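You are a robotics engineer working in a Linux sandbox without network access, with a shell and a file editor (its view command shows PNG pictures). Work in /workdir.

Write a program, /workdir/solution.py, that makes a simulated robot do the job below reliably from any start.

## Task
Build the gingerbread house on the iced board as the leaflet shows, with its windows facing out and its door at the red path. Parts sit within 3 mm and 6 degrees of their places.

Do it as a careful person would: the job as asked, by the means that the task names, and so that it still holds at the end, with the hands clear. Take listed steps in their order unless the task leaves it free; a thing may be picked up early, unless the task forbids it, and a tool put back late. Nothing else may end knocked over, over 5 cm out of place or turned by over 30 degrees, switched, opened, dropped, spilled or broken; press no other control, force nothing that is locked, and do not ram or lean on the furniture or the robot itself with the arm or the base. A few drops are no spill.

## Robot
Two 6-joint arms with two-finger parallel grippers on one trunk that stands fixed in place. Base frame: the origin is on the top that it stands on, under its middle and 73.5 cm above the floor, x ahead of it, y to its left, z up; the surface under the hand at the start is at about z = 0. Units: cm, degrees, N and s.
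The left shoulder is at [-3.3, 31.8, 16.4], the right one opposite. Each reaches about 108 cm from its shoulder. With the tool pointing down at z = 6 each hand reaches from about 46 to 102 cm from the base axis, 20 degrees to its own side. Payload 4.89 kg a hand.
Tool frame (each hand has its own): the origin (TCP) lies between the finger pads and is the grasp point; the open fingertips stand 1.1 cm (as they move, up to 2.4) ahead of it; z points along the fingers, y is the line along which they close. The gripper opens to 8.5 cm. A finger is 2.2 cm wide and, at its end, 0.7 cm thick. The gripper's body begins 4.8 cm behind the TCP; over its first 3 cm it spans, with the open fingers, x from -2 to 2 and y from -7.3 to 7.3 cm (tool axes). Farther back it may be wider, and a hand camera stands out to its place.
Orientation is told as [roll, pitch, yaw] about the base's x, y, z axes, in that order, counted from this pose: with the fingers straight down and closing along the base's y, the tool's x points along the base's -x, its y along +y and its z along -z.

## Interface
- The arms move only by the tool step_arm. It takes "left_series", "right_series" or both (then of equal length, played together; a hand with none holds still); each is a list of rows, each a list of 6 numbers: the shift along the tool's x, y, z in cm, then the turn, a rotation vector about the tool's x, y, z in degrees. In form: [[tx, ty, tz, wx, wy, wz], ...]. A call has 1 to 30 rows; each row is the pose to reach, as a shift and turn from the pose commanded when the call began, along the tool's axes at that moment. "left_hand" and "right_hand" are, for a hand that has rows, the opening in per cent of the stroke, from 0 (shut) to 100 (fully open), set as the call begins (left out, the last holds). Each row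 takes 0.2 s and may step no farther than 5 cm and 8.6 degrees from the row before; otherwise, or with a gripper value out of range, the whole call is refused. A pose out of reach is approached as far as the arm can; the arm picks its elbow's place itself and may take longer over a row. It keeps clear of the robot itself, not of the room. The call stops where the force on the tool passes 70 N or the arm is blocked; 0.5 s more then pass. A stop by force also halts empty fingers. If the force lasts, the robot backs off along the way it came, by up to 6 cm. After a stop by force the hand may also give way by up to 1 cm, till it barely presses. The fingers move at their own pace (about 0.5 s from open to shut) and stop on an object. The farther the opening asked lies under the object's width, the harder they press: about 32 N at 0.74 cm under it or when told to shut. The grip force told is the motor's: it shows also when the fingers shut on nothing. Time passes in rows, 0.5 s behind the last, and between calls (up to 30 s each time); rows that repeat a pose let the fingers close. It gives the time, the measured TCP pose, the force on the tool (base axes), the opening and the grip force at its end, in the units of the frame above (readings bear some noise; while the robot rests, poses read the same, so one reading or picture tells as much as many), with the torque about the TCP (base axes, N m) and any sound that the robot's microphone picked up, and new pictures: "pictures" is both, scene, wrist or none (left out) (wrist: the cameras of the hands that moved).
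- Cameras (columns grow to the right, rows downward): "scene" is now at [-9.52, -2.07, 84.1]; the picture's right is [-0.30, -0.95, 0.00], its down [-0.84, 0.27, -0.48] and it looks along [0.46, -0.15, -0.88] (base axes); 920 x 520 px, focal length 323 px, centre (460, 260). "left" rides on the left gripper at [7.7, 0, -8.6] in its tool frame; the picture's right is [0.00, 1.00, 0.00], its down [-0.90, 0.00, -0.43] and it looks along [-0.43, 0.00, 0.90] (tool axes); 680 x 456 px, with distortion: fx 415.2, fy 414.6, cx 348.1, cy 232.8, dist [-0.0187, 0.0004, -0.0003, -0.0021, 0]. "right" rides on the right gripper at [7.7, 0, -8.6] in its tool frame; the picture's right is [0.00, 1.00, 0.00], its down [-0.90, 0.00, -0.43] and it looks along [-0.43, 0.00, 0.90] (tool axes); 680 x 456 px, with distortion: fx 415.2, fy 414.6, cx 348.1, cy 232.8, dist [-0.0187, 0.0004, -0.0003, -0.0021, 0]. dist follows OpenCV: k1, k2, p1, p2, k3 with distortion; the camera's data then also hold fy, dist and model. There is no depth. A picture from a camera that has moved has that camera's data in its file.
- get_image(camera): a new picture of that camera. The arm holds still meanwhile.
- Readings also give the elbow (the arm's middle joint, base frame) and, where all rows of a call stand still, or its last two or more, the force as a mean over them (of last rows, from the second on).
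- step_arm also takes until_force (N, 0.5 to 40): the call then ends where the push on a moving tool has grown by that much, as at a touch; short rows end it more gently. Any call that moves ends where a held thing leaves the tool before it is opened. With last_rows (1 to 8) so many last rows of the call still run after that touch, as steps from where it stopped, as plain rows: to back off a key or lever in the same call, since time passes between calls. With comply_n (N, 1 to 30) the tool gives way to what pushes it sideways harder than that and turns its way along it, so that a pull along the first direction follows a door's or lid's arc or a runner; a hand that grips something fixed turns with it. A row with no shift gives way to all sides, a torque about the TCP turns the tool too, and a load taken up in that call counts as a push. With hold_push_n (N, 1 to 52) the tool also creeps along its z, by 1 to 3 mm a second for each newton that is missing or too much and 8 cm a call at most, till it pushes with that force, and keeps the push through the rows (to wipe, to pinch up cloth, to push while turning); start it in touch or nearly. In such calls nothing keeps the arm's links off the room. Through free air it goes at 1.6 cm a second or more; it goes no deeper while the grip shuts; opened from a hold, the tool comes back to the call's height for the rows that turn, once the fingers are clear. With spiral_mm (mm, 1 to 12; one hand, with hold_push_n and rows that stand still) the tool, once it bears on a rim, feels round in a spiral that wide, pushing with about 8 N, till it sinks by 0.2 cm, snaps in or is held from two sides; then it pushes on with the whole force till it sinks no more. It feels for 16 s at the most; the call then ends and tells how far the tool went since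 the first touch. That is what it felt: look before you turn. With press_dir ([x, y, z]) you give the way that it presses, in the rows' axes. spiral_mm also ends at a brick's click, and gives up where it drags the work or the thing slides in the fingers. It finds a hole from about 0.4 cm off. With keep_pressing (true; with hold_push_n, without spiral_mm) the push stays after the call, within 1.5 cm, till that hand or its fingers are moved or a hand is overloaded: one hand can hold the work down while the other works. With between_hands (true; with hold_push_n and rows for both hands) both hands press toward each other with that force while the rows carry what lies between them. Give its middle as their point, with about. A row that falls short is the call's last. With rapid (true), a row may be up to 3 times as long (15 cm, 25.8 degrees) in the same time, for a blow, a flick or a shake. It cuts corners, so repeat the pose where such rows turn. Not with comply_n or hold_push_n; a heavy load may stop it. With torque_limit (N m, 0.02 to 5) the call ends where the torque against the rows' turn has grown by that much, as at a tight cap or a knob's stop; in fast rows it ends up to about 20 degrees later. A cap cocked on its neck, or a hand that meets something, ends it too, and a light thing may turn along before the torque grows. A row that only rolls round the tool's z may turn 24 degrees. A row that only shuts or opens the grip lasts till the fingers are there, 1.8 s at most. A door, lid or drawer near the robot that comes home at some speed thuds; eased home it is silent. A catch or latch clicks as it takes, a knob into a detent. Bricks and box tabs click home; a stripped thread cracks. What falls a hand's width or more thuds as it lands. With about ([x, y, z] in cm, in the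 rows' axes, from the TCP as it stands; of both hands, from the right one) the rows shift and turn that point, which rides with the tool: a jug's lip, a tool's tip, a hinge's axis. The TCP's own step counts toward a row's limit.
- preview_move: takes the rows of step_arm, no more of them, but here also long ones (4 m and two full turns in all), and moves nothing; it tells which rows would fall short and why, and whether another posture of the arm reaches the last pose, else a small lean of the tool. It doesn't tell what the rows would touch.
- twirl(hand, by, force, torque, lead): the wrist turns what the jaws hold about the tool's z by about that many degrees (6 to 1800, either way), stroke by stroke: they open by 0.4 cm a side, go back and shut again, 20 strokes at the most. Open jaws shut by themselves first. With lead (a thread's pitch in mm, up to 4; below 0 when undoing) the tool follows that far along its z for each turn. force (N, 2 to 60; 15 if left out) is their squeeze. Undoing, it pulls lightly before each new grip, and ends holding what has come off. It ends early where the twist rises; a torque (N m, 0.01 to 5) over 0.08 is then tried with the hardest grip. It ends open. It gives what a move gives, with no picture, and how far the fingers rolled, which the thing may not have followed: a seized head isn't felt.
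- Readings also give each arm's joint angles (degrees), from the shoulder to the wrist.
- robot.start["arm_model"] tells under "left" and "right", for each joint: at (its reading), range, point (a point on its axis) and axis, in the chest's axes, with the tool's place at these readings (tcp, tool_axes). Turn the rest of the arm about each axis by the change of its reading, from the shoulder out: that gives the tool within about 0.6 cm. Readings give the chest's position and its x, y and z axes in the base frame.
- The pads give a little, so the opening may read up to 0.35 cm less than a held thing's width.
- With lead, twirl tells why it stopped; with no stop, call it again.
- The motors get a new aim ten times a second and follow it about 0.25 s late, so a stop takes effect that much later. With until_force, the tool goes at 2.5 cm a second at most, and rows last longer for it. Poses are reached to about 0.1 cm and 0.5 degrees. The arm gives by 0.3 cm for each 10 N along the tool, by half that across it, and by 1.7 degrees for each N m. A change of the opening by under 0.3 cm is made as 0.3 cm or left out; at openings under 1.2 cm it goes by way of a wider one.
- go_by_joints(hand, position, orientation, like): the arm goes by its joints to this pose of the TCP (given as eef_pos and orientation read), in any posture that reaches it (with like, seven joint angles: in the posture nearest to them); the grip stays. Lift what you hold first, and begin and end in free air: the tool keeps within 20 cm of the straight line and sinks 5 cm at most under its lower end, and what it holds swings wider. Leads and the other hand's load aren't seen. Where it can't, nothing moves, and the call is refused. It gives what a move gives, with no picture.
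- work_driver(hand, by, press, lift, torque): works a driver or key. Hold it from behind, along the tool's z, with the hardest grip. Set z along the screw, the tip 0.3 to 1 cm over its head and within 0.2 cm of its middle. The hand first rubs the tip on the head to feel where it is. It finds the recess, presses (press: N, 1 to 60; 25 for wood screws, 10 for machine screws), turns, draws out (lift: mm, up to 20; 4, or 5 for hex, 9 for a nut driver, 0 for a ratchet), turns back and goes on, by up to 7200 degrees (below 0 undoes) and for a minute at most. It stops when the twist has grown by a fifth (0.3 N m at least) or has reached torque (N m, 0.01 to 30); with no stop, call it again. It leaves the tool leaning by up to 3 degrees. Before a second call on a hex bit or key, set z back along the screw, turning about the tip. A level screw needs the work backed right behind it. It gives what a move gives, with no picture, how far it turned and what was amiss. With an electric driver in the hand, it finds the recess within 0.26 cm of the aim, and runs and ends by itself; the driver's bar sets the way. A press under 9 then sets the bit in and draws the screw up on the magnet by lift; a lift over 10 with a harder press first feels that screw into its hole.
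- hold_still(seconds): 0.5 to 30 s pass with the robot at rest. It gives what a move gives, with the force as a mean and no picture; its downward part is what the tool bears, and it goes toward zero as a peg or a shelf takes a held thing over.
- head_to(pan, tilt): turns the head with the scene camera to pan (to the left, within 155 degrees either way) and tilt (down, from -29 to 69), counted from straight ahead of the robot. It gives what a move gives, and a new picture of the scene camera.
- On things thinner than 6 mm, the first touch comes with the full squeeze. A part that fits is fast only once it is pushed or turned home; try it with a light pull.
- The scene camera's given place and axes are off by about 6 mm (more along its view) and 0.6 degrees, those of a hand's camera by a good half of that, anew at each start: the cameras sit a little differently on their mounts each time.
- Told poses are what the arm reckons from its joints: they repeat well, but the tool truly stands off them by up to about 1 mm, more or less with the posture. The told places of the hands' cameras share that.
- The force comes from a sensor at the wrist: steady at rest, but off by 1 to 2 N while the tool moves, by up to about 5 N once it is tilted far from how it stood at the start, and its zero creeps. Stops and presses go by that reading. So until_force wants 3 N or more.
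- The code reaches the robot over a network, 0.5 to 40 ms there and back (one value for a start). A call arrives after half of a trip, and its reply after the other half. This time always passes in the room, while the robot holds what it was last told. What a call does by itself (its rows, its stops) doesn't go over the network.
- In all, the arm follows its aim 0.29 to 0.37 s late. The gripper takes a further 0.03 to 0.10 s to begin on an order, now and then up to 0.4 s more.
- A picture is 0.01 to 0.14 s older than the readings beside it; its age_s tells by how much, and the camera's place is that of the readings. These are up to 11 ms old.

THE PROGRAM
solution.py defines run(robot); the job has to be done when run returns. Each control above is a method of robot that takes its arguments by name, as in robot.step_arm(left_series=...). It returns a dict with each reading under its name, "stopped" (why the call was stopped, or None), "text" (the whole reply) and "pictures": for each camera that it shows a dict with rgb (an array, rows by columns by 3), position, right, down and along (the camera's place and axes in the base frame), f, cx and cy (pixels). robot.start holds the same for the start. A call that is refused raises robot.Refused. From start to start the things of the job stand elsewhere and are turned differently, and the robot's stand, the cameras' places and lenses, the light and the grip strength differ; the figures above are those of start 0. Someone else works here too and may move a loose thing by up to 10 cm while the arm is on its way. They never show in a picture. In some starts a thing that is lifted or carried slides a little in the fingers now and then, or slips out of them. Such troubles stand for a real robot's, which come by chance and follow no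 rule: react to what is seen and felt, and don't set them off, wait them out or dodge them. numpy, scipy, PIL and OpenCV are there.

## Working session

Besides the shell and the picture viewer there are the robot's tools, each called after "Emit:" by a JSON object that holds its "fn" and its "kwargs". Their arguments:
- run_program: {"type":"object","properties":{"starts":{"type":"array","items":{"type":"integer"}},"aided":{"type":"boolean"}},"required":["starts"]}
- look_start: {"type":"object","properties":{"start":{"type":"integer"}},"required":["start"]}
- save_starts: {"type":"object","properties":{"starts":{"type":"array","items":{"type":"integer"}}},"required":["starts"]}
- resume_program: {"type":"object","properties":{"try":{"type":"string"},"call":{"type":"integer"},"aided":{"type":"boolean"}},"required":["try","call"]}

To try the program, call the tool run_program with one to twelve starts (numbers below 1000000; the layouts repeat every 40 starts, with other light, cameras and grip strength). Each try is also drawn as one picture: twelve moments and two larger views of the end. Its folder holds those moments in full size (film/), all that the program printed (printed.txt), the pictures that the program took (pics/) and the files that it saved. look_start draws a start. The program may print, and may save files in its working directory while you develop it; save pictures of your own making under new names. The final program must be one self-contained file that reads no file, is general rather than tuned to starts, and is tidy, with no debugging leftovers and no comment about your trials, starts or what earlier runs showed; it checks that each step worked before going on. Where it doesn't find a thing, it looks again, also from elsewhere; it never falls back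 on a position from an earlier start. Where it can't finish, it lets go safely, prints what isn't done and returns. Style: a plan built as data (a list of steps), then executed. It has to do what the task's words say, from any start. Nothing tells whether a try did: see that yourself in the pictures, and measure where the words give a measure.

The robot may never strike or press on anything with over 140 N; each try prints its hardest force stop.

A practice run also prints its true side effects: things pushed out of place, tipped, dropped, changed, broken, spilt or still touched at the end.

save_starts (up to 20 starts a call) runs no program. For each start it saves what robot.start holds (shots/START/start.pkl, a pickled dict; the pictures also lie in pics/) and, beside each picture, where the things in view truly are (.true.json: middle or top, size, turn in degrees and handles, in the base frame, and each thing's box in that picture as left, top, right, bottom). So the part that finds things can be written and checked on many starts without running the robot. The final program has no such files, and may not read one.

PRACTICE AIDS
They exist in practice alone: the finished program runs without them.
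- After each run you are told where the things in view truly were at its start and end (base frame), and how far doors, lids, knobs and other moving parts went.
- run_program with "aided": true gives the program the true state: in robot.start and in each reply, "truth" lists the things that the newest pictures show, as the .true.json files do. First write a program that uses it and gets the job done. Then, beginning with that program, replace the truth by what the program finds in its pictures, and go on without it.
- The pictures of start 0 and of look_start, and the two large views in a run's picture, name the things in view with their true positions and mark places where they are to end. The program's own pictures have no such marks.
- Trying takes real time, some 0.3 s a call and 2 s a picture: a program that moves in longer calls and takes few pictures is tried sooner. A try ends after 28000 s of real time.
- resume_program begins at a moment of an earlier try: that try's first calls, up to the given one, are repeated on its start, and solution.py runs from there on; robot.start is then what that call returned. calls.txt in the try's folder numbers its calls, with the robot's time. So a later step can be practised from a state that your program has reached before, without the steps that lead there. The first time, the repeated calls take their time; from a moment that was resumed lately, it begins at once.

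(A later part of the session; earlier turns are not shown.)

```bash
cd /workdir; cat src/f_site.py src/g_scout.py
```

```text
# ------------------------------------------------------------------ the site

@dataclass(eq=False)
class Thing:
    """A thing on the site, or a place for one."""
    shape: Shape
    place: np.ndarray               # its pose, counted from its holder's if it has one
    holder: object = None           # a rack, the board or an arm
    kind: Kind = None
    depth: float = 0.0              # how far it sticks in its holder
    askew: bool = False             # it may lie or lean in any way
    pictures: list = field(default_factory=list)        # that show it where it is
    lost: bool = False              # it is somewhere near its pose
    faint: bool = False             # it is there, though pictures from close by hardly show it
    step: Step = None               # the step that it has fulfilled
    grasp: Grasp = None             # by which it is held

    @property
    def pose(self):
        return self.place if self.holder is None else self.holder.pose @ self.place

    @property
    def middle(self):
        return apply(self.pose, corners(self.shape)).mean(0)

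    @property
    def way_out(self):
        return self.pose[:3, 2] if self.depth else Z

    def touches(self, other):
        points = apply(self.pose, next(surface(self.shape)))
        return any(block_distance(apply(inverse(other.pose @ frame), points), low, high).min() < 0.7
                   for low, high, frame in other.shape.blocks)

    def around(self, reach):
        return Region(pose(self.middle), (-reach, -reach), (reach, reach))

    def at(self, place, holder=None, depth=0.0):
        """A place for this thing."""
        return Thing(self.shape, place, holder, self.kind, depth)

    def go(self, spot):
        self.place, self.holder, self.depth = spot.place, spot.holder, spot.depth
        self.askew, self.pictures, self.lost, self.faint = spot.askew, [], False, False

    def mislay(self):
        self.go(self.at(self.pose))
        self.lost, self.step = True, None

    def put(self, place):
        self.place = place if self.holder is None else inverse(self.holder.pose) @ place

    def offset(self, place):
        """How far its middle lies from where this pose would have it, and by what angle it is turned."""
        angle = apart(self.pose, place)[1]
        if self.shape is LOLLIPOP:
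            angle = np.degrees(np.arccos(min(self.pose[:3, 2] @ place[:3, 2], 1)))
        return np.array([np.linalg.norm(apply(place @ inverse(self.pose), self.middle) - self.middle), angle])


def levelled(place):
    """The lollipop looks alike all round its stick: the same pose, with its x axis level."""
    level = unit(np.cross(Z, place[:3, 2]))
    return pose(place[:3, 3], np.c_[level, np.cross(place[:3, 2], level), place[:3, 2]])


class Site:
    """What is known of the things on the table."""

    def __init__(self):
        self.things, self.bench = [], None
        self.caution = 1.0                  # scales the reserves round things

    def all(self, shape):
        return [thing for thing in self.things if thing.shape is shape]

    def on(self, holder):
        return [thing for thing in self.things if thing.holder is holder]

    def whole(self, thing):
        return loaded(thing.shape, [(part.shape, part.place) for part in self.on(thing)])

    def scene(self, but=None):
        return [(thing.shape.solids, thing.pose) for thing in self.things
                if not thing.lost and (but is None or but not in (thing, thing.holder))]

    def blocks(self, but=None):
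        """The room that the other things take, with a reserve round those whose place is less sure."""
        blocks = []
        for thing in self.things:
            if thing is not but:
                loose = thing.holder is None and thing.kind is not None
                reserve, measure = (0.6, 2.0) if thing.shape is LEAFLET else (2 if thing.lost else 0.2 * loose, 1.0)
                reserve *= self.caution
                blocks += [(low - reserve, high + reserve, thing.pose @ frame, measure)
                           for low, high, frame in thing.shape.blocks]
        return blocks

    def keep_out(self):
        if self.bench is None:
            return [(np.array(low), np.array(high), np.eye(4), 1.0) for low, high in UNSEEN_ROOM]
        boxes = KEEP_OUT if self.all(LEAFLET) else KEEP_OUT + [UNSEEN_LEAFLET]
        return [(np.array(low), np.array(high), self.bench, 1.0) for low, high in boxes]

    def area(self):
        return Region(self.bench, *KIT_AREA)

    def rests(self, shape):
        """The poses, at the origin, in which a thing may stand or lie on the table."""
        if shape is LEAFLET:
            return [turn(Z, heading(self.bench) + yaw) for yaw in (0, -15, 15)]
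        rest = next((step.kind.rest for step in PLAN if step.kind.shape is shape), np.eye(4))
        return [turn(Z, yaw) @ rest for yaw in np.arange(0, shape.period, 20)]

    def missing(self):
        """The shapes still to be found, the large ones first."""
        wanted = [PLATE_RACK, BOARD, LEAFLET, TREE_RACK]
        wanted += [step.kind.shape for step in PLAN if step.kind.rest is not None]
        for thing in self.things:
            if thing.shape in wanted:
                wanted.remove(thing.shape)
        return wanted

    def spot(self, picture, shape, region):
        """The likeliest thing of this shape that is not yet known, and how well the picture bears it out."""
        whole = loaded(shape, [(kind.shape, slot) for kind, slot in SLOTS.get(shape, [])])
        place, mark = identify(picture, whole, self.rests(shape), region, self.scene())
        kind = next((step.kind for step in PLAN if step.kind.shape is shape), None)
        return Thing(shape, place, kind=kind, pictures=[picture]), mark

    def add(self, thing):
        self.things += [thing] + [Thing(kind.shape, slot, thing, kind, SLOT_DEPTH)
                                  for kind, slot in SLOTS.get(thing.shape, [])]

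    def exposed(self):
        """The parts that are set and that no other locks in."""
        done = [thing for thing in self.things if thing.step is not None]
        return [part for part in done if part.step.layer == max(other.step.layer for other in done)]

    def seats(self, step):
        return [Thing(step.kind.shape, seat, self.all(BOARD)[0], step.kind, step.depth) for seat in step.seats]

    def next_seats(self, part):
        return [seat for step in self.undone()[:1] if step.kind is part.kind for seat in self.seats(step)]

    def undone(self):
        return [step for step in PLAN if all(thing.step is not step for thing in self.things)]

    def slots(self, part):
        """The free places in the racks for this part."""
        return [part.at(slot, rack, SLOT_DEPTH) for rack in self.things for kind, slot in SLOTS.get(rack.shape, [])
                if kind is part.kind
                and all(apart(slot, other.place)[0] > 1 for other in self.on(rack) if other is not part)]

    def measure(self, pictures, thing, doubt, slacks, start=None, pivot=None):
        """The thing's pose as the pictures show it near where it should be, and the share of its borders found."""
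        start, best = thing.pose if start is None else start, (None, -1)
        for slack in slacks:
            place, fit = fit_pose(self.whole(thing), pictures, start, doubt, slack, self.scene(thing), pivot)
            best = (place, fit.share) if fit.share > best[1] + 0.05 else best
            if best[1] > 0.65:
                break
        return best

    def seen(self, pictures, holder):
        """Where the pictures show the board or rack, which is known to be about in its place."""
        place, share = self.measure(pictures, holder, (0.15, 0.15, 0.12, 0.15, 0.15, 0.3), (0.3,))
        return place if share > 0.42 else holder.pose

    def aligned(self, picture, holder):
        """The picture, with its camera's place set right by where it shows the board or rack."""
        aligned = copy(picture)
        aligned.camera = holder.pose @ inverse(self.seen([picture], holder)) @ picture.camera
        return aligned

    def sits(self, pictures, part):
        """Whether the pictures show the part where it was left."""
        foot = pose(apply(part.pose, corners(part.shape)[:, 2].min() * Z))
        if part.shape is LOLLIPOP:
            place, share = trace(part.shape, pictures, part.pose, foot, (0, 0, 0.35, 14, 14, 0), self.scene(part))
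        else:
            place, share = self.measure(pictures, part, (0.12, 0.12, 0.3, 4, 4, 2), (0.4, 1.0), pivot=foot)
            each = [self.measure([picture], part, np.repeat([0.03, 0.3], 3), (0.1,), place)[1] for picture in pictures]
            share = min(share, sorted(each)[-2:][0] + 0.1)
        return len(pictures) > 1 and share > 0.55 and (part.offset(place) < TOLERANCE).all()

    def refind(self, picture, thing):
        """Follows a thing that stands or lies on the table to where the picture shows it; tells whether it does."""
        rest = np.eye(4) if thing.kind is None else thing.kind.rest
        level = shift(*thing.pose[:2, 3]) @ turn(Z, heading(thing.pose @ inverse(rest))) @ rest
        tilt = 5 if thing.shape is LOLLIPOP else 0.2
        place, share = self.measure([picture], thing, (0.4, 0.4, 0.06, tilt, tilt, 3), (0.25, 0.6, 1.4), level)
        if share < 0.45:
            place, mark = identify(picture, self.whole(thing), self.rests(thing.shape), thing.around(13), self.scene(thing))
            if mark < 0.38:
                return thing.faint and share > 0.12
        thing.place = levelled(self.stick([picture], thing, place)[0]) if thing.shape is LOLLIPOP else place
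        return True

    def stick(self, pictures, lollipop, place):
        """Sets the lollipop's pose right by the edges of its stick, which hardly shows by its colour."""
        return trace(LOLLIPOP, pictures, place, place, (0.11, 0.11, 0.11, 18, 18, 0), self.scene(lollipop))

    def seek(self, pictures, part):
        """The likeliest pose of a part that may lie in any way, and from 0 to 1 how well the pictures bear it out."""
        scene = self.scene(part)
        spots = self.slots(part) + [self.seats(step)[0] for step in self.undone() if step.kind is part.kind]
        hints = [part.pose] + [spot.pose for spot in spots if part.offset(spot.pose)[0] < 9]
        found = [vouch(pictures, part.shape, place, scene) for place in hints]
        if max(mark for _, mark in found) < 0.6:
            solid = [(low, high, thing.pose @ frame) for thing in self.things for low, high, frame in thing.shape.blocks
                     if thing is not part and not thing.lost]
            views = [Surprise(picture, scene, self.area()) for picture in pictures]
            found += [vouch(pictures, part.shape, place, scene)
                      for place in guesses(views, part.shape, Clearance(part.middle, solid))]
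        place, mark = max(found, key=lambda pair: pair[1])
        return self.stick(pictures, part, place)[0] if part.shape is LOLLIPOP else place, mark


# -------------------------------------------------------- getting about, looking

class Scout:
    """Moves the arms about the site, one at a time, and finds what is on it."""

    def __init__(self, robot):
        self.link, self.site = Link(robot), Site()
        self.arms = [Arm(self.link, side) for side in ("left", "right")]
        self.shaken = False                 # parts that stand or lean freely may have shifted

    @property
    def board(self):
        return self.site.all(BOARD)[0]

    def other(self, arm):
        return self.arms[arm is self.arms[0]]

    def load(self, arm):
        return next(iter(self.site.on(arm)), None)

    def space(self, arm, but=None, parked=True):
        """The arm's room, with the other arm parked or where it is."""
        other = self.other(arm)
        body = other.body(PARKED[other.side] if parked else other.joints) + [0, 0, 0, 1]
        body[:7, 3] += 0.3                  # the robot itself keeps well off its bases
        return Space(arm.linkage, self.site.keep_out() + self.site.blocks(but), np.vstack([MAST, body]))

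    def drive(self, arm, joints, width=None, look=False, space=None):
        """Moves the arm by a free way, which it gives; the fingers go to the given opening where they have room."""
        part = self.load(arm)
        load = None if part is None else load_balls(part.shape, part.place)
        space, change = space or self.space(arm, part, parked=False), width is not None and abs(width - arm.width) > 0.3
        if change and space.gap(arm.joints, width)[0] > 1:
            arm.grip(width)
            change = False
        way = space.route(arm.joints, joints, arm.width, load, arm.trail)
        if way is None or Space(arm.linkage, [], space.rest).gap(joints, arm.width, load)[0] < -0.5:
            raise Setback(f"found no free way for the {arm.side} arm")
        arm.trail = []
        if not arm.follow(arm.sweep(way), look=look and not change):
            raise Setback(f"the {arm.side} arm was stopped on its way")
        if change:
            arm.grip(width, look)
        return way

    def park(self, arm):
        if np.abs(arm.joints - PARKED[arm.side]).max() > 3 and self.load(arm) is None:
            self.drive(arm, np.array(PARKED[arm.side], float))

    def make_room(self, arm):
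        """Parks the other arm; if this one is in its way, this one goes first."""
        try:
            self.park(self.other(arm))
        except Setback:
            (self.step_aside if self.load(arm) else self.park)(arm)
            self.park(self.other(arm))

    def way_home(self, arm, joints, body, but, tries=0):
        """Whether the arm, standing so, can be parked past these balls of the other arm."""
        space = Space(arm.linkage, self.space(arm, but).blocks, np.vstack([MAST, body + [0, 0, 0, 1.3]]))
        return space.route(joints, np.array(PARKED[arm.side], float), arm.width, tries=tries) is not None

    def step_aside(self, arm):
        """Takes the held part to the nearest place that leaves the other arm a way home."""
        other, part = self.other(arm), self.load(arm)
        load, homeward = load_balls(part.shape, part.place), unit((arm.linkage.shoulder - arm.tool[:3, 3]) * [1, 1, 0])
        places = arm.linkage.joints([pose(way * homeward + up * Z) @ arm.tool @ shift(z=-back)
                                     for way, up, back in product((0, 10, 20, 30), (0, 8, 16), (0, 8, 16))])
        places = places[self.space(arm, part, parked=False).gap(places, arm.width, load) > 2]
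        for joints in places[np.argsort(span(places - arm.joints))]:
            body = np.vstack([arm.body(joints), *carried(arm.linkage.chain(joints)[0], load)])
            if self.way_home(other, other.joints, body, part, 30):
                return self.drive(arm, joints)
        self.drive(arm, np.array(PARKED[arm.side], float))

    def travel(self, arm, tool, width=None):
        """Brings the tool there, with the other arm out of the way, and takes a picture."""
        self.make_room(arm)
        self.drive(arm, arm.linkage.joints(tool)[0], width, look=True)
        return arm.picture()

    def effort(self, arm, joints):
        """About how long it takes to get there, in tens of seconds."""
        other = self.other(arm)
        return (span(joints - arm.joints) + span(other.joints - PARKED[other.side])) / 200

    def views(self, arm, spots, distance, tilts=(0, -20, 20), space=None):
        """(effort, tool) for the free poses from which the arm's camera has one of the spots in its middle."""
        aim = pose(-apply(arm.mount, distance * Z))
        tools = np.array([pose(spot) @ turn(Z, yaw) @ pose(axes=DOWN) @ turn(Y, tilt) @ aim
                          for spot, yaw, tilt in product(spots, range(0, 360, 30), tilts)])
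        joints = arm.linkage.joints(tools)
        free = (space or self.space(arm)).gap(joints, STROKE) > 2
        return list(zip(self.effort(arm, joints[free]), tools[free]))

    def sees(self, arm, tool, points, but=None):
        """Which of the points the camera would show, past the things and the robot."""
        camera, other = tool @ arm.mount, self.other(arm)
        ahead = apply(inverse(camera), points)
        seen = (np.abs(ahead[:, 0]) < 0.7 * ahead[:, 2]) & (np.abs(ahead[:, 1] / ahead[:, 2] + 0.15) < 0.3)
        if seen.any():
            sight = np.linspace(points[seen], np.broadcast_to(camera[:3, 3], points[seen].shape), 12, axis=1)[:, 1:-3]
            sight = np.concatenate([sight, np.zeros((*sight.shape[:2], 1))], 2)
            limbs = [limb[0] for limb in arm.linkage.balls(arm.linkage.joints(tool))[1:3]]
            robot = np.vstack([MAST, other.body(PARKED[other.side]), *limbs])
            seen[seen] = (ball_gap(sight, robot) > 1) & (block_gap(sight, self.site.blocks(but)) > 0)
        return seen

    def look_at(self, thing, distance, tilts=(0, -20, 20)):
        """A picture of the thing from the handiest place that shows it, else None."""
        return next(iter(self.look_round(thing, apply(thing.pose, thing.shape.spot), distance, tilts, 1)), None)

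    def look_round(self, thing, spot, distance, tilts, count):
        """Pictures of a spot, from directions that differ as much as the room allows."""
        options, chosen = [], []
        for farther in (1, 1.3, 1.7):
            options += [(effort + 4 * farther, arm, tool) for arm in self.arms if self.load(arm) is None
                        for effort, tool in self.views(arm, [spot], farther * distance, tilts)
                        if self.sees(arm, tool, spot[None] + 2 * Z, thing)[0]]
            if len(options) >= 4 * count - 3:
                break
        sides = [unit((tool @ arm.mount)[:3, 3] - spot) for _, arm, tool in options]
        for _ in range(min(count, len(options))):
            chosen.append(max(set(range(len(options))) - set(chosen), key=lambda index: min(
                [8 * np.linalg.norm(sides[index] - sides[old]) for old in chosen], default=0) - options[index][0]))
        return [self.travel(*options[index][1:], STROKE)
                for index in sorted(chosen, key=lambda index: options[index][1] is not options[chosen[0]][1])]

    def confirm(self, thing, distance, tilts=(0, -20, 20)):
        """Takes a better look at what may be a thing; gives it with its new mark."""
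        picture = self.look_at(thing, distance, tilts)
        return (thing, 0.0) if picture is None else self.site.spot(picture, thing.shape, thing.around(14))

    def relocate(self, thing):
        """Looks from farther off for a thing that is not seen where it was."""
        before, thing.lost, thing.faint = thing.pose, True, False
        for distance in (34, 44, 26):
            picture = self.look_at(thing, distance)
            if picture is not None and self.site.refind(picture, thing):
                thing.lost, thing.faint = False, thing.offset(before)[0] < 0.5
                return
        raise Setback("something is not where it was")

    def retrieve(self, part):
        """Finds a part that has fallen or gone: by looking round its last place, then round anything unexplained."""
        for spot in chain([part.middle], self.leads(part)):
            part.put(pose(spot - part.middle) @ part.pose)
            pictures = self.look_round(part, np.r_[spot[:2], np.clip(spot[2] - 2, 1, 8)], 30, (5, -15, -30), 4)
            for thing in self.site.on(None):
                if thing.kind and not (thing.lost or thing.askew) and np.linalg.norm(thing.middle - spot) < 14:
                    any(self.site.refind(picture, thing) for picture in pictures
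                        if in_view(picture, thing.shape, thing.pose, self.site.scene(thing)) == 1)
            place, mark = self.site.seek(pictures, part) if pictures else (None, 0)
            if mark > 0.3:
                return self.note(part, place, pictures)
        raise Setback(f"did not find the {part.kind.name}")

    def leads(self, part):
        """Spots of the kit's area where pictures show the part's colours and nothing known explains them."""
        tried = []
        for picture in self.scout(self.site.area(), 6):
            spots = picture.on_level(Surprise(picture, self.site.scene(), self.site.area()).patches(part.shape), 1.5)
            spots = spots[::len(spots) // 500 + 1]
            for old in tried:
                spots = spots[np.linalg.norm(spots - old, axis=1) > 7]
            crowd = (np.linalg.norm(spots[:, None] - spots, axis=2) < 3).sum(1)
            if crowd.max(initial=0) > 20:
                tried.append(spots[crowd.argmax()])
                yield tried[-1]

    def note(self, part, place, pictures):
        """Takes down where a part is seen: in its seat, in a rack, lying as it came, or askew."""
        part.go(Thing(part.shape, place, askew=True))
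        part.pictures = pictures
        spots = [(spot, step) for step in self.site.undone() if step.kind is part.kind for spot in self.site.seats(step)]
        for spot, step in spots + [(spot, None) for spot in self.site.slots(part)]:
            if (part.offset(spot.pose) < TOLERANCE).all():
                part.go(spot)
                part.step = step
                return
            if (part.offset(spot.pose) < (spot.depth + 0.8, 16)).all():
                part.depth = spot.depth
        if part.shape is LOLLIPOP and not part.depth:
            part.place = levelled(place)

    def scout(self, region, count=9):
        """Pictures of the region, each of what has been seen least so far."""
        cells = region.grid(4, 1.0)
        worth = np.ones(len(cells))
        for _ in range(count):
            options = [(effort, arm, tool) for arm in self.arms
                       for effort, tool in self.views(arm, region.grid(12), 42)]
            options = options[::len(options) // 150 + 1]
            if not options:
                return
            seen = [self.sees(arm, tool, cells) for _, arm, tool in options]
            best = np.argmax([worth[shown].sum() / (2 + option[0]) for shown, option in zip(seen, options)])
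            worth[seen[best]] *= 0.1
            yield self.travel(*options[best][1:], STROKE)

    def find_bench(self):
        """Clears the head's view and finds the plate rack, from which the bench is laid out."""
        for arm in self.arms:
            arm.follow(arm.line(shift(z=max(0, 42 - arm.tool[2, 3])) @ arm.tool))
        for arm in self.arms:
            self.park(arm)
        ahead = Region(np.eye(4), (10, -70), (62, 45))
        overviews = (Picture(self.link.call("head_to", pan=pan, tilt=tilt)["pictures"]["scene"])
                     for pan, tilt in ((-25, 58), (10, 50), (-55, 50)))
        for picture in chain(overviews, self.scout(ahead)):
            rack, mark = self.site.spot(picture, PLATE_RACK, ahead)
            if mark > 0.3:
                self.site.bench = rack.pose
                rack, mark = self.confirm(rack, 40, (0, -20))
            self.site.bench = None
            if mark > 0.38:
                self.site.bench = pose(rack.pose[:3, 3] * [1, 1, 0]) @ turn(Z, heading(rack.pose))
                return self.site.add(rack)
        raise Setback("found no rack with the walls and gables")

    def take_stock(self):
        """Looks over the kit's area till everything is found."""
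        pictures = self.scout(self.site.area())
        while self.site.missing():
            picture = next(pictures, None)
            if picture is None:
                raise Setback("did not find all of the kit")
            for shape in self.site.missing():
                thing, mark = self.site.spot(picture, shape, self.site.area())
                if 0.1 < mark < 0.45 and BOARD not in self.site.missing():
                    thing, mark = self.confirm(thing, *((48, (-20, -35)) if shape is LEAFLET else (26,)))
                    mark += 0.07
                if mark >= 0.45:
                    self.site.add(thing)

    def calibrate(self, arm):
        """Finds how the camera truly sits on the hand, from varied views of the board or the plate rack."""
        for model in (self.board, self.site.all(PLATE_RACK)[0]):
            spots = apply(model.pose, np.c_[rectangle(4.5, 3.5), np.full(4, 2)])
            options = [tool for _, tool in sorted(self.views(arm, spots, 24), key=lambda view: view[0])]
            if len(options) >= 12:
                break
        else:
            return
        tools = options[:1]
        while len(tools) < 6:
            tools.append(max(options, key=lambda tool: min(np.dot(apart(tool, old), [4, 1]) for old in tools)))
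        tools.sort(key=lambda tool: arm.linkage.joints(tool)[0, 5] * np.sign(-arm.joints[5]))
        pictures = [self.travel(arm, tool, STROKE) for tool in tools]
        if model is self.board:
            model.place = max((model.place, model.place @ turn(Z, 180)), key=partial(path_shown, pictures))
        flat = pose(model.pose[:3, 3] * [1, 1, 0]) @ turn(Z, heading(model.pose))
        fit = fit_views(self.site.whole(model), pictures,
                        lambda row: [(flat @ from_row(row[:6]), each.tool @ arm.mount @ from_row(row[6:]))
                                     for each in pictures],
                        (1, 1, 0.06, 0.1, 0.1, 3, 0.4, 0.4, 0.4, 0.5, 0.5, 0.5), 1.2, self.site.scene(model))
        if fit.share < 0.5:
            self.relocate(model)
            raise Setback("the views of the board disagree")
        model.place, arm.mount = flat @ from_row(fit.values[:6]), arm.mount @ from_row(fit.values[6:])
        arm.calibrated = True
        for thing in self.site.on(None):
            for picture in thing.pictures:
                if picture.arm is arm and thing is not model:
                    picture.camera = picture.tool @ arm.mount
                    self.site.refind(picture, thing)

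    def prepare(self):
        """Makes sure that the bench and the kit are known and that the cameras are calibrated."""
        if self.site.bench is None:
            self.find_bench()
        self.take_stock()
        for arm in sorted(self.arms, key=lambda arm: self.effort(arm, arm.joints)):
            if not arm.calibrated:
                self.calibrate(arm)
        shaken, self.shaken = self.shaken, False
        for thing in self.site.things:
            thing.lost |= shaken and thing.askew
        lost = [thing for thing in self.site.things if thing.lost]
        for thing in lost:
            (self.retrieve if thing.kind else self.relocate)(thing)
        if shaken or any(thing.step is None for thing in lost):     # what has fallen may have struck others
            self.inspect()

    def inspect(self):
        """Looks round the house, and more closely at any part that does not seem to sit right any more."""
        parts = self.site.exposed()
        pictures = self.look_round(self.board, apply(self.board.pose, 5 * Z), 30, (-15, -30), 4) if parts else []
        for picture in pictures[:1]:
            self.site.refind(picture, self.board)
        pictures = [self.site.aligned(picture, self.board) for picture in pictures]
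        for part in parts:
            if not self.site.sits(pictures, part):
                part.mislay()
                self.retrieve(part)
```

```bash
cd /workdir; cat src/h_builder.py; cat dev/tail.py
```

```text
# ------------------------------------------------------------------ planning

BACK_OFF = 7.5                      # from a grasp to where the hand looks at it
HOVER = 3.0                         # from a seat's mouth to where the part waits over it
FRONT = np.array([34, 0, 0])        # both arms get there with ease


@dataclass
class Move:
    """One way to carry a part to a new place."""
    cost: float
    part: Thing
    arm: Arm
    grasp: Grasp
    goal: Thing


class Planner(Scout):
    """Chooses the arm, the grasp and the place for each move."""

    def __init__(self, robot):
        super().__init__(robot)
        self.failures = Counter()       # of each (arm, grasp)

    def options(self, part, spot, grasps):
        """The cost of each (arm, grasp) that can take the part from this spot or leave it there."""
        found = {}
        for arm in self.arms:
            space = self.space(arm, part)
            for grip, group in groupby(grasps, lambda grasp: grasp.grip) if arm.calibrated or not spot.depth else ():
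                group = list(group)
                tools = spot.pose @ np.array([grasp.place for grasp in group])
                gaps, home = np.full(len(tools), 9.0), arm.linkage.joints(tools)
                stations = [(tools @ shift(z=-back), grip.opening) for back in np.linspace(0, BACK_OFF, 4)]
                stations += [(pose(out * spot.way_out) @ tools, grip.width) for out in np.linspace(0, spot.depth + HOVER, 4)]
                for poses, width in stations:
                    good = gaps > 0
                    if good.any():
                        joints = arm.linkage.joints(poses)
                        gaps[good] = np.minimum(gaps[good], space.gap(joints[good], width))
                        gaps[~(np.abs(joints - home).max(1) < 40)] = -1
                costs = np.interp(gaps, (0, 0.3, 1), (5, 2, 0)) + np.maximum(0, 45 - home[:, 2]) / 15
                found.update({(arm, grasp): cost + grasp.cost / 2 + self.failures[arm, grasp]
                              for grasp, cost, gap in zip(group, costs, gaps) if gap > 0})
        return found

    def carry(self, part, takes, goal, leaves):
        """The cheapest way for one hand to bring the part to the goal, as a list of one move; empty if there is none."""
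        moves = []
        for arm, grasp in takes.keys() & leaves.keys():
            first, last = arm.linkage.joints([part.pose @ grasp.place, goal.pose @ grasp.place])
            effort = self.effort(arm, first) + np.abs(last - first).max() / 200
            moves.append(Move(takes[arm, grasp] + leaves[arm, grasp] + effort, part, arm, grasp, goal))
        return sorted(moves, key=lambda move: move.cost)[:1]

    def relay(self, part, takes, goal, leaves, tries=20):
        """Two moves by which one hand lifts the part and the other takes it over; empty if there are none."""
        def hand(grasp):
            stations = np.array([grasp.place @ shift(z=-back) for back in (0, 2.5, 5)])
            return carried(stations, hand_balls(grasp.grip.opening)).reshape(1, -1, 4)

        pairs = sorted(((takes[first] + leaves[second], first, second) for first, second in product(takes, leaves)
                        if first[0] is not second[0]), key=lambda pair: pair[0])
        gaps = [ball_gap(hand(first[1]), hand(second[1]))[0] for _, first, second in pairs[:1500]]
        pairs = sorted(((cost + 2 * max(0, 2.5 - gap), first, second) for (cost, first, second), gap in zip(pairs, gaps)
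                        if gap > 1), key=lambda pair: pair[0])
        for cost, first, second in pairs[:2 * tries:2]:
            place = self.meeting(part, first, second)
            if place is not None:
                return [Move(cost, part, *first, part.at(place)), Move(0, part, *second, goal)]
        return []

    def round_trip(self, part, takes, goal, leaves):
        """Three moves by which the part goes to the other hand and comes back in a better grasp; else empty."""
        for between in product(self.arms, part.kind.rescues):
            back = self.relay(part, {between: 0}, goal, leaves, 2) if between[1].grip in (FACES, ROOF_FACES) else []
            there = self.relay(part, takes, goal, {between: 0}, 2) if back else []
            if there:
                return there[:1] + back
        return []

    def meeting(self, part, *hands):
        """A low pose of the part, over a clear spot, in which both of these (arm, grasp) can hold it; else None."""
        lean = Rotation.align_vectors([-Z], [sum(grasp.place[:3, 2] for _, grasp in hands) + 1e-3])[0].as_matrix()
        frame = pose(axes=lean) @ pose(-corners(part.shape).mean(0))
        spots = np.array(list(product(range(14, 50, 8), range(-36, 24, 8), (8, 13, 19, 26))))
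        places = np.array([pose(spot) @ turn(Z, yaw) @ frame for spot, yaw in product(spots, range(0, 360, 30))])
        gaps = block_gap(carried(places, load_balls(part.shape, np.eye(4))), self.space(hands[0][0], part).blocks) - 1
        for (arm, grasp), back in product(hands, (0, BACK_OFF)):
            places, gaps = places[gaps > 1], gaps[gaps > 1]
            joints = arm.linkage.joints(places @ grasp.place @ shift(z=-back))
            gaps = np.minimum(gaps, self.space(arm, part).gap(joints, grasp.grip.opening))
        places, gaps = places[gaps > 1], gaps[gaps > 1]
        for place in places[np.argsort(places[:, 2, 3] - 2 * np.minimum(gaps, 3))]:
            first, second = (arm.body(arm.linkage.joints(place @ grasp.place))[None] for arm, grasp in hands)
            links = first.shape[1] - len(hand_balls(0))
            if min(ball_gap(first[:, :links], second), ball_gap(second[:, :links], first))[0] > 3.5 and all(
                    self.way_home(arm, arm.linkage.joints(place @ grasp.place @ shift(z=-BACK_OFF))[0], body[0], part)
                    for (arm, grasp), body in zip(hands[::-1], (first, second))):
                return place
        return None

    def clear_spots(self, part):
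        """Frames on the table, turned every way, with room for the part; those between it and the board first."""
        spots = Region(self.site.bench, (-8, -36), (52, 10)).grid(3)
        points = np.c_[spots, np.zeros(len(spots))][:, None]
        reach = min(np.linalg.norm(corners(part.shape), axis=1).max(), 7)
        blocks = [(low - 9 * Z, high + 9 * Z, frame, 1) for low, high, frame, _ in self.space(self.arms[0], part).blocks]
        robot = np.vstack([self.space(arm).rest for arm in self.arms])
        room = np.minimum(block_gap(points + [0, 0, 8, 0], blocks) - 1.5, ball_gap(points, robot) - 6) * (spots[:, 0] > 12)
        spots = spots[room > min(reach, room.max() - 0.5)]
        order = np.argsort(np.linalg.norm(spots - (part.middle + self.board.middle) / 2, axis=1))
        return [place for spot in spots[order][:45:3] for place in turns(pose(spot), 45)]

    def stops(self, part):
        """Where the part could be set down on its way: in a rack, or lying as it came."""
        if part.kind.rest is None:
            return self.site.slots(part)
        return [part.at(spot @ part.kind.rest) for spot in self.clear_spots(part)]

    def anywhere(self, part):
        """Where the held part could be let go just over the table: as it hangs, or with the fingers straight down."""
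        spots, hand = [], hand_balls(part.grasp.grip.width)
        for tool in (pose(axes=DOWN), part.holder.tool):
            place, balls = tool @ part.place, carried(tool[None], hand)[0]
            points = apply(place, corners(part.shape))
            foot = np.r_[points.mean(0)[:2], min(points[:, 2].min(), (balls[:, 2] - balls[:, 3]).min() - 0.15)]
            spots += [replace(part.at(spot @ pose(-foot) @ place), askew=True) for spot in self.clear_spots(part)]
        return spots

    def by_stop(self, way, part, takes, ends):
        """A way to a stop from which the part can be carried on to one of the ends, with the cost of both legs."""
        grasps, plans = part.kind.grasps + part.kind.rescues, []
        for stop in self.stops(part) if takes else ():
            there = self.options(part, stop, grasps)
            onward = [cost + there[hand] for _, leaves in ends for hand, cost in leaves.items() if hand in there]
            moves = way(part, takes, stop, there) if onward else []
            if moves:
                plans.append([replace(moves[0], cost=moves[0].cost + min(onward)), *moves[1:]])
            if len(plans) == (5 if way == self.carry else 1):
                break
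        return plans

    def moves(self, step, parts, now=True):
        """The moves that bring one of the parts into the step's seat now, or else to a stop on the way there."""
        kind, best = step.kind, (np.inf, [])
        takes = {part: self.options(part, part, kind.grasps + kind.rescues) for part in parts}
        ends = {part: [(seat, self.options(part, seat, kind.grasps)) for seat in self.site.seats(step)] for part in parts}
        for risk, way, stop in ((0, self.carry, False), (4, self.carry, True), (9, self.relay, False),
                                (13, self.relay, True), (20, self.round_trip, False)):
            for part in parts if best[0] > risk + 2 and (now or stop) else ():
                plans = (self.by_stop(way, part, takes[part], ends[part]) if stop
                         else [way(part, takes[part], *end) for end in ends[part]])
                best = min([best] + [(risk + moves[0].cost, moves) for moves in plans if moves], key=lambda plan: plan[0])
        return best[1]

    def choose(self, step):
        """The next moves for this step. Whatever has fallen in its way goes first, then a part that lies askew."""
        parts = [part for part in self.site.all(step.kind.shape) if part.step is None]
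        needed = self.site.seats(step)[:1] + [part for part in parts if part.askew]
        for other in self.site.things:
            if other.askew and other not in parts and any(map(other.touches, needed)):
                later = next(later for later in self.site.undone() if later.kind is other.kind)
                moves = self.moves(later, [other], now=False)
                if moves:
                    return moves
        for part in parts:
            if part.shape is LOLLIPOP and part.depth:       # it leans in its hole, and looks alike all round
                part.place = min(turns(part.place, 15), key=lambda place: min(
                    self.options(part, replace(part, place=place), step.kind.grasps).values(), default=np.inf))
        for askew in (True, False):
            moves = self.moves(step, [part for part in parts if part.askew == askew])
            if moves:
                return moves
        for part in parts:
            part.lost = part.holder is None         # it may not lie as it seemed to
        self.site.caution *= 0.6
        raise Setback(f"found no way to reach the {step.kind.name}")

    def leeway(self, arm, part, spot):
        """The least room round the hand as it leaves the part there, as that truly sits in the fingers."""
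        tools = [spot.pose @ inverse(part.place) @ shift(z=-back) for back in np.linspace(0, BACK_OFF, 4)]
        return self.space(arm, part).gap(arm.linkage.joints(tools), part.grasp.grip.opening).min()

    def waiting(self, arm, part, seat):
        """The tool's pose over the seat: if it can be, so high that no slide in the fingers makes the part touch."""
        tool = seat.pose @ inverse(part.place)
        slide = apply(seat.pose, corners(part.shape))[:, 2].max() - apply(tool, PINCH * Z)[2]
        high, low = (pose((seat.depth + height) * seat.way_out) @ tool for height in (max(HOVER, slide + 1), HOVER))
        return high if self.space(arm, part).gap(arm.linkage.joints(high), arm.width)[0] > 1 else low

    def watch_room(self, arm, part, goal):
        """The free arm's room while this one sets its part in."""
        tool, space = goal @ inverse(part.place), self.space(self.other(arm))
        space.rest = np.vstack([MAST, *map(arm.body, arm.linkage.joints([arm.tool, tool, tool @ shift(z=-BACK_OFF)]))])
        space.rest[len(MAST):, 3] += 0.6
        return space

    def lookouts(self, arm, part, goal, space):
        """Poses from which the free hand's camera shows how the held part sits in the fingers, the best first."""
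        watcher = self.other(arm)
        others, pinch, options = self.site.scene(part) + arm.cover(), arm.tool @ shift(z=PINCH), []
        known = np.eye(3) + 0.1 * insight(arm.view_from(arm.tool), part.shape, part.pose, pinch, self.site.scene(part))
        spot = part.middle + min(-1, (goal - part.pose)[2, 3] / 4) * Z
        for distance in (22, 30, 40):
            for effort, view in self.views(watcher, [spot], distance, (-15, -30, -45), space):
                gain = insight(watcher.view_from(view), part.shape, part.pose, pinch, others)
                doubt = np.linalg.eigvalsh(known + gain)[0] ** -0.5
                if gain.trace() > 2 and doubt < 0.55:
                    options.append((doubt + 0.02 * effort, view))
        return [view for _, view in sorted(options, key=lambda option: option[0])]

    def showing(self, arm, part):
        """Poses of the tool in free air, toward the robot's middle, that turn the held part to the other arm."""
        inward = unit((FRONT - part.middle) * [1, 1, 0])
        tools = np.array([pose(part.middle + 16 * Z + way * inward) @ turn(Z, yaw) @ pose(-part.middle) @ arm.tool
                          for way, yaw in product((12, 20, 28, 36), range(-120, 121, 15))])
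        joints = arm.linkage.joints(tools)
        free = self.space(arm, part).gap(joints, arm.width, load_balls(part.shape, part.place)) > 2
        toward = unit((self.other(arm).linkage.shoulder - tools[:, :3, 3]) * [1, 1, 0])
        marks = np.abs((tools[:, :3, 1] * toward).sum(1)) - span(joints - arm.joints) / 200
        return tools[free][np.argsort(-marks[free])]


# ------------------------------------------------------------------ building

# Along the pads and across them, from try to try: straight twice, then ever farther out.
NUDGES = [(0, 0), *sorted(product(0.125 * np.arange(-3, 4), 0.115 * np.arange(-2, 3)),
                          key=lambda nudge: np.hypot(nudge[0], 1.7 * nudge[1]))[:19]]
GOES = 12                           # at one step, before giving up
TOUCH = 3.5                         # the force that counts as a touch


class Builder(Planner):
    """Takes parts and sets them in."""

    def sight(self, picture, part):
        """Brings the part's pose up to date; tells whether the picture shows it."""
        if isinstance(part.holder, Arm):
            picture.cover = picture.cover + part.holder.cover()
            self.gauge(part.holder, part, [picture])
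        elif part.askew:
            part.pictures = part.pictures[-4:] + [picture]
            place, _ = self.site.measure(part.pictures, part, (0.2, 0.2, 0.2, 2, 2, 2), (0.3, 0.8))
            part.put(place)
            part.lost = self.site.measure([picture], part, (0.1, 0.1, 0.1, 1, 1, 1), (0.25,))[1] < 0.25
< truncated lines 249-389 >
...0.1 - left) * seat.way_out) @ part.pose)
        self.poise(arm, part, rim, HOVER)

    def set_in(self, arm, part, seat):
        """Sets the held part into its seat on the board or in a rack, feeling for the way in; gives pictures of it."""
        self.hover(arm, part, seat)
        watcher, grip, plumbed = self.post_watcher(arm, part, seat.pose), part.grasp.grip, False
        along, heights = unit(np.cross(arm.tool[:3, 1], seat.way_out)), creep(seat.depth)
        across, height = np.cross(along, seat.way_out), heights[0]
        for attempt, nudge in enumerate(NUDGES):
            blind, bounds = grip.blind and watcher is None, (0.2 * (not attempt or not watcher), 1.2 if plumbed else 99)
            seen = not blind and self.gauge(arm, part, self.pictures(arm, watcher, seat), *bounds)
            self.check_hold(arm, part)
            if not seen and not plumbed and attempt < 1 + blind:
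                self.show(arm, part, seat)
                watcher = watcher and self.post_watcher(arm, part, seat.pose)
            if seat.holder is self.board and self.leeway(arm, part, seat) < -0.6:
                self.poise(arm, part, seat.pose, heights[0])
                raise Setback(f"the {part.kind.name} has turned too far in the fingers")
            aim = pose(nudge[0] * along + nudge[1] * across) @ seat.pose
            self.poise(arm, part, aim, height)
            left = self.lower(arm, part, aim, seat.way_out, heights[heights < height])
            self.check_hold(arm, part)
            if left < (0.45 if attempt else 0.3) or attempt >= 2 and left < seat.depth - 0.4:
                break
            on_rim, too_high = left > seat.depth - 0.2, left > seat.depth + 0.6
            if attempt == len(NUDGES) - 1 or too_high and plumbed:
                self.poise(arm, part, aim, heights[0])
                raise Setback(f"the {part.kind.name} does not go in")
            afresh = too_high or attempt == 0 and (on_rim or blind) or on_rim and watcher and part.shape in SMALL
            height = heights[0] if afresh else min(left + 0.45, heights[0])
            self.poise(arm, part, aim, height)
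            if too_high:
                self.plumb(arm, part, seat, across)
                plumbed = True
        if grip is CANDY and any(nudge):    # it stands only with its ball right over the hole
            self.poise(arm, part, seat.pose, left)
        part.go(seat)
        self.let_go(arm, grip)
        return self.pictures(arm, watcher, seat)

    def poise(self, arm, part, aim, height):
        arm.follow(arm.line(aim @ shift(z=height) @ inverse(part.place), 0.3))

    def deliver(self, arm, part, goal):
        """Leaves the held part at the goal, and sees whether it sits there."""
        if goal.holder is None:
            self.lay_down(arm, part, goal)
            return
        pictures = self.set_in(arm, part, goal)
        if self.site.sits(pictures, part):
            self.note(part, part.pose, pictures)
        else:
            part.mislay()

    def put_aside(self, places, arm, part):
        """Leaves the held part at the handiest of the places that this function names."""
        places = [place for place in places(part) if self.leeway(arm, part, place) > 0.3]
        if places:
            self.deliver(arm, part, min(places[:24], key=lambda place: part.offset(place.pose)[1]))

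    def pass_on(self, arm, part):
        """Hands the held part to the other arm, which leaves it in its seat or at a stop."""
        takes = {(arm, replace(part.grasp, place=inverse(part.place))): 0}
        for goal in self.site.next_seats(part) + self.stops(part)[:24:5]:
            moves = self.relay(part, takes, goal, self.options(part, goal, part.kind.grasps))
            if moves:
                return self.perform(moves)

    def clear_hands(self):
        """Puts back what the hands hold, by the best way that works; what has slipped out counts as lost."""
        to_stop, to_seat, to_table = (partial(self.put_aside, places)
                                      for places in (self.stops, self.site.next_seats, self.anywhere))
        for part in [part for arm in self.arms for part in self.site.on(arm)]:
            for way in (to_stop, to_stop, to_seat, self.pass_on, to_table):
                with suppress(Setback):
                    if part.holder in self.arms and part.holder.holds(part.grasp.grip):
                        way(part.holder, part)
            if part.holder in self.arms:
                arm = part.holder
                if arm.holds(part.grasp.grip):
                    raise Setback(f"found no place to put the {part.kind.name} down")
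                part.mislay()
                arm.follow(arm.line(shift(z=8) @ arm.tool, 1.0))

    def perform(self, moves):
        """Makes the moves; a grasp that goes wrong costs more from then on."""
        for move in moves:
            self.failures[move.arm, move.grasp] += 1
            taken = move.part.holder is move.arm or self.take(move.arm, move.part, move.grasp)
            if taken and move is moves[-1]:
                self.deliver(move.arm, move.part, move.goal)
            elif taken:
                self.travel(move.arm, move.goal.pose @ inverse(move.part.place))
                self.check_hold(move.arm, move.part)
            self.failures[move.arm, move.grasp] -= 1
            if not taken:
                return

    def do(self, step):
        """Has one go at a step of the plan; after the last one, looks the house over."""
        try:
            self.clear_hands()
            self.prepare()
            if step in self.site.undone()[:1]:
                self.shaken = True          # and so it stays, if anything goes wrong
                moves = self.choose(step)
                fallen = moves[0].part.askew
                self.perform(moves)
                self.shaken = fallen
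            if not self.site.undone():
                self.inspect()
        except Setback as setback:
            print(f"{step.name}: {setback}.")

    def withdraw(self):
        """Empties the hands and moves them clear."""
        for action in [self.clear_hands] + [partial(self.make_room, arm) for arm in self.arms]:
            try:
                action()
            except Setback as setback:
                print(f"While withdrawing: {setback}.")


def creep(depth):
    """Heights by which to lower a part into a seat that deep: slowly at the seat's mouth and near its floor."""
    heights = [depth + HOVER]
    while heights[-1] > -0.15:
        slow = abs(heights[-1] - depth) < 0.45 or heights[-1] < 1.1
        heights.append(max(heights[-1] - (0.07 if slow else 0.2), -0.15))
    return np.array(heights)


def run(robot):
    builder, goes = Builder(robot), Counter()
    while undone := builder.site.undone():
        goes[undone[0]] += 1
        if goes[undone[0]] > GOES:
            print(f"Not done: {', '.join(step.name for step in undone)}.")
            break
        builder.do(undone[0])
    builder.withdraw()


# ---- dev logging
import pickle, time, traceback, io
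np.set_printoptions(precision=2, suppress=True, linewidth=200)
LOG, TXT, CALLS, B = [], [], [0], []
NAME = {WALL: 'gingerbread wall', BOARD: 'iced stone board', DOOR_GABLE: 'door gable', WINDOW_GABLE: 'window gable', ROOF: 'gingerbread roof',
        WAFER: 'pink ridge wafer', CHIMNEY: 'red chimney', TREE: 'biscuit tree', LOLLIPOP: 'orange lollipop', LEAFLET: 'gingerbread leaflet',
        PLATE_RACK: 'plate rack', TREE_RACK: 'tree rack'}
STACK = []
def note(*a, loud=False):
    s = f"[{CALLS[0]} {B[0].link.state['clock']:.0f}s] " + ' '.join(str(x) for x in a); TXT.append('  ' * len(STACK) + s)
    if loud: print(s)
def brief(x):
    if isinstance(x, np.ndarray) and x.shape == (4, 4): return f"<{x[0,3]:.2f},{x[1,3]:.2f},{x[2,3]:.2f} h{heading(x):.1f} t{np.degrees(np.arccos(np.clip(abs(x[2,2]),0,1))):.1f}>"
    if isinstance(x, Thing): return NAME[x.shape].split()[-1] + ('' if x in B[0].site.things else brief(x.pose))
    if isinstance(x, Grasp): return f"grasp{x.grip.width}{brief(x.place)}"
    if isinstance(x, Grip): return ''
    if isinstance(x, Shape): return NAME.get(x, 'whole')
    if isinstance(x, Arm): return x.side
    if isinstance(x, (Kind, Step)): return x.name
    if isinstance(x, Move): return f"Move({x.cost:.2f} {x.arm.side} {brief(x.part)} {brief(x.part.pose)} {brief(x.grasp)} to {brief(x.goal)})"
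    if isinstance(x, Fit): return f"Fit({x.values} share {x.share:.2f} n{x.count})"
    if isinstance(x, (Picture, Region)): return ''
    if isinstance(x, (tuple, list)): return '(' + ' '.join(brief(y) for y in x) + ')' if len(x) < 7 else '..'
    if isinstance(x, np.ndarray) and x.size > 8: return '..'
    if isinstance(x, float): return f'{x:.2f}'
    return str(x)
def spy(owner, name, head=True, nargs=9):
    g = globals(); f = g[name] if owner is None else getattr(owner, name)
    def w(*a, **k):
        args = ' '.join(brief(x) for x in a[0 if owner is None else 1:][:nargs]); t = time.process_time()
        if head: note(name, args)
        STACK.append(name)
        try: r = f(*a, **k)
        except Setback as e:
            STACK.pop()
            if not getattr(e, 'told', 0): e.told = 1; note('SETBACK in', name, e)
            raise
        STACK.pop()
        if r is not None or not head: note(name, '' if head else args, '->', brief(r), f'cpu{time.process_time()-t:.1f}' if time.process_time() - t > 1 else '')
        return r
    g.__setitem__(name, w) if owner is None else setattr(owner, name, w)
for n in ('find_bench', 'calibrate', 'relocate', 'retrieve', 'inspect'): spy(Scout, n)
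for n in [k for k in vars(Builder) if callable(getattr(Builder, k)) and k not in ('lower', 'pictures', 'check_hold', 'close_in', 'perform', 'poise', 'put_aside')]: spy(Builder, n)
spy(Builder, 'lower', False); spy(Planner, 'choose', False); spy(Site, 'seek', False, 0)
spy(None, 'identify', False, 2); spy(None, 'fit_held', False, 0); spy(None, 'trace', False, 0); spy(Site, 'sits', False, 2); spy(None, 'fit_views', False, 1); spy(Site, 'measure', False, 2)
_fv = fit_views; _raw = _fv.__closure__[[c for c in _fv.__code__.co_freevars].index('f')].cell_contents
def fit_views(*a, **k): return (_raw if STACK and STACK[-1] in ('identify', 'fit_held', 'seek', 'measure') else _fv)(*a, **k)
_call = Link.call
def call(self, control, **k):
    r = _call(self, control, **k); CALLS[0] += 1; b = B[0]
    side = 'left' if 'left_series' in k else 'right' if 'right_series' in k else None
    if side and (r['stopped'] or 'out of reach' in r['text'] or 'until_force' in k or side + '_hand' in k and len(k[side + '_series']) <= 2):
        note('  .', side, 'w', r[side + '_grip_width'], 'f', r[side + '_finger_force'], 'F', r[side + '_contact_force'], 'z', r[side + '_eef_pos'][2], (r['stopped'] or '')[:70], 'OUT OF REACH' if 'out of reach' in r['text'] else '')
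    for line in r['text'].split('\n'):
        if 'sound' in line.lower() or 'heard' in line.lower(): note('  SOUND', line[:100])
    st = {n: v for n, v in r.items() if n != 'pictures'}
    LOG.append(dict(call=CALLS[0], stack=list(STACK), side=side, args={n: v for n, v in k.items() if 'series' not in n}, state=st,
                    pics={c: {n: (v if n != 'rgb' else cv2.imencode('.png', np.asarray(v))[1]) for n, v in p.items()} for c, p in r['pictures'].items()},
                    mounts={a.side: a.mount for a in b.arms}, tints={a.side: a.table[1] for a in b.arms}, bench=b.site.bench,
                    things=[(NAME[t.shape], t.pose, t.holder.side if isinstance(t.holder, Arm) else NAME[t.holder.shape] if t.holder else None) for t in b.site.things], lost=[i for i, t in enumerate(b.site.things) if t.lost]))
    if r.get('truth') and side:
        T = r['truth']['things'] if isinstance(r['truth'], dict) else r['truth']
        for part in b.site.on([a for a in b.arms if a.side == side][0]):
            c = corners(part.shape); mid = apply(part.pose, (c.min(0) + c.max(0)) / 2)
            near = [t for t in T if t['name'] == NAME[part.shape]]
            if near:
                t = min(near, key=lambda t: np.linalg.norm(t['centre'] - mid))
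                note('  TRUE held off (tool)', (t['centre'] - mid) @ part.holder.tool[:3, :3], 'yaw', t['yaw'], 'tilt', t['tilt'], 'vs', brief(part.pose))
    return r
Link.call = call
def truths():
    T = B[0].link.state.get('truth') or []
    return T['things'] if isinstance(T, dict) else T
def mid_of(part, place=None):
    c = corners(part.shape); return apply(part.pose if place is None else place, (c.min(0) + c.max(0)) / 2)
_note = Scout.note
def noted(self, part, place, pictures):
    _note(self, part, place, pictures); near = [t for t in truths() if t['name'] == NAME[part.shape]]
    t = min(near, key=lambda t: np.linalg.norm(t['centre'] - mid_of(part, place))) if near else None
    note('NOTED', brief(part), brief(place), part.step.name if part.step else f'askew {part.askew} depth {part.depth}', t and (t['centre'] - mid_of(part, place), t['yaw'], t['tilt']))
Scout.note = noted
def verdict(b):
    if 'truth' not in b.link.state or not b.site.all(BOARD): return
    seen = {}
    for p in range(2):
        b.link.call('head_to', pan=-25 - 10 * p, tilt=58)
        for t in truths(): seen[t['name'], tuple(t['centre'])] = t
    for e in LOG[::-1]:
        T = e['state'].get('truth') or []
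        for t in T['things'] if isinstance(T, dict) else T:
            if t['name'] not in [k[0] for k in seen] or t['name'].split()[-1] in ('wall', 'tree') and sum(k[0] == t['name'] for k in seen) < 2 and all(np.linalg.norm(np.subtract(k[1], t['centre'])) > 3 for k in seen if k[0] == t['name']): seen[t['name'], tuple(t['centre'])] = t
    tb = [t for t in seen.values() if 'board' in t['name']][0]; P = shift(*tb['centre'][:2]) @ turn(Z, heading(b.board.pose)); bad = []
    for st in PLAN:
        seat = P @ st.seats[0]; m = mid_of(Thing(st.kind.shape, seat)); c = [t for t in seen.values() if t['name'] == NAME[st.kind.shape]]
        t = min(c, key=lambda t: np.linalg.norm(t['centre'] - m)); d = np.linalg.norm(t['centre'] - m); dt = abs(t['tilt'] - 40 * (st.kind is ROOFS))
        dy = abs((t['yaw'] - heading(seat) + st.kind.shape.period / 2) % st.kind.shape.period - st.kind.shape.period / 2) * (st.kind is not LOLLIPOPS)
        if d > .3 or dt > 6 or dy > 6: bad.append(f'{st.name} off {d:.2f} tilt {dt} yaw {dy:.0f}')
    print('VERDICT', bad or 'OK'); note('VERDICT', str(bad or 'OK'))
_init = Scout.__init__
def init(self, robot): B[:] = [self]; _init(self, robot)
Scout.__init__ = init
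_run = run
def run(robot):
    try: _run(robot); verdict(B[0])
    except Exception as e: print(traceback.format_exc()[-700:] if not isinstance(e, Setback) else '')
    finally:
        print('calls', CALLS[0], 'clock', B[0].link.state['clock'], 'cpu', round(time.process_time()))
        open('trace.txt', 'w').write('\n'.join(TXT)); pickle.dump(LOG, open('log.pkl', 'wb'))
```

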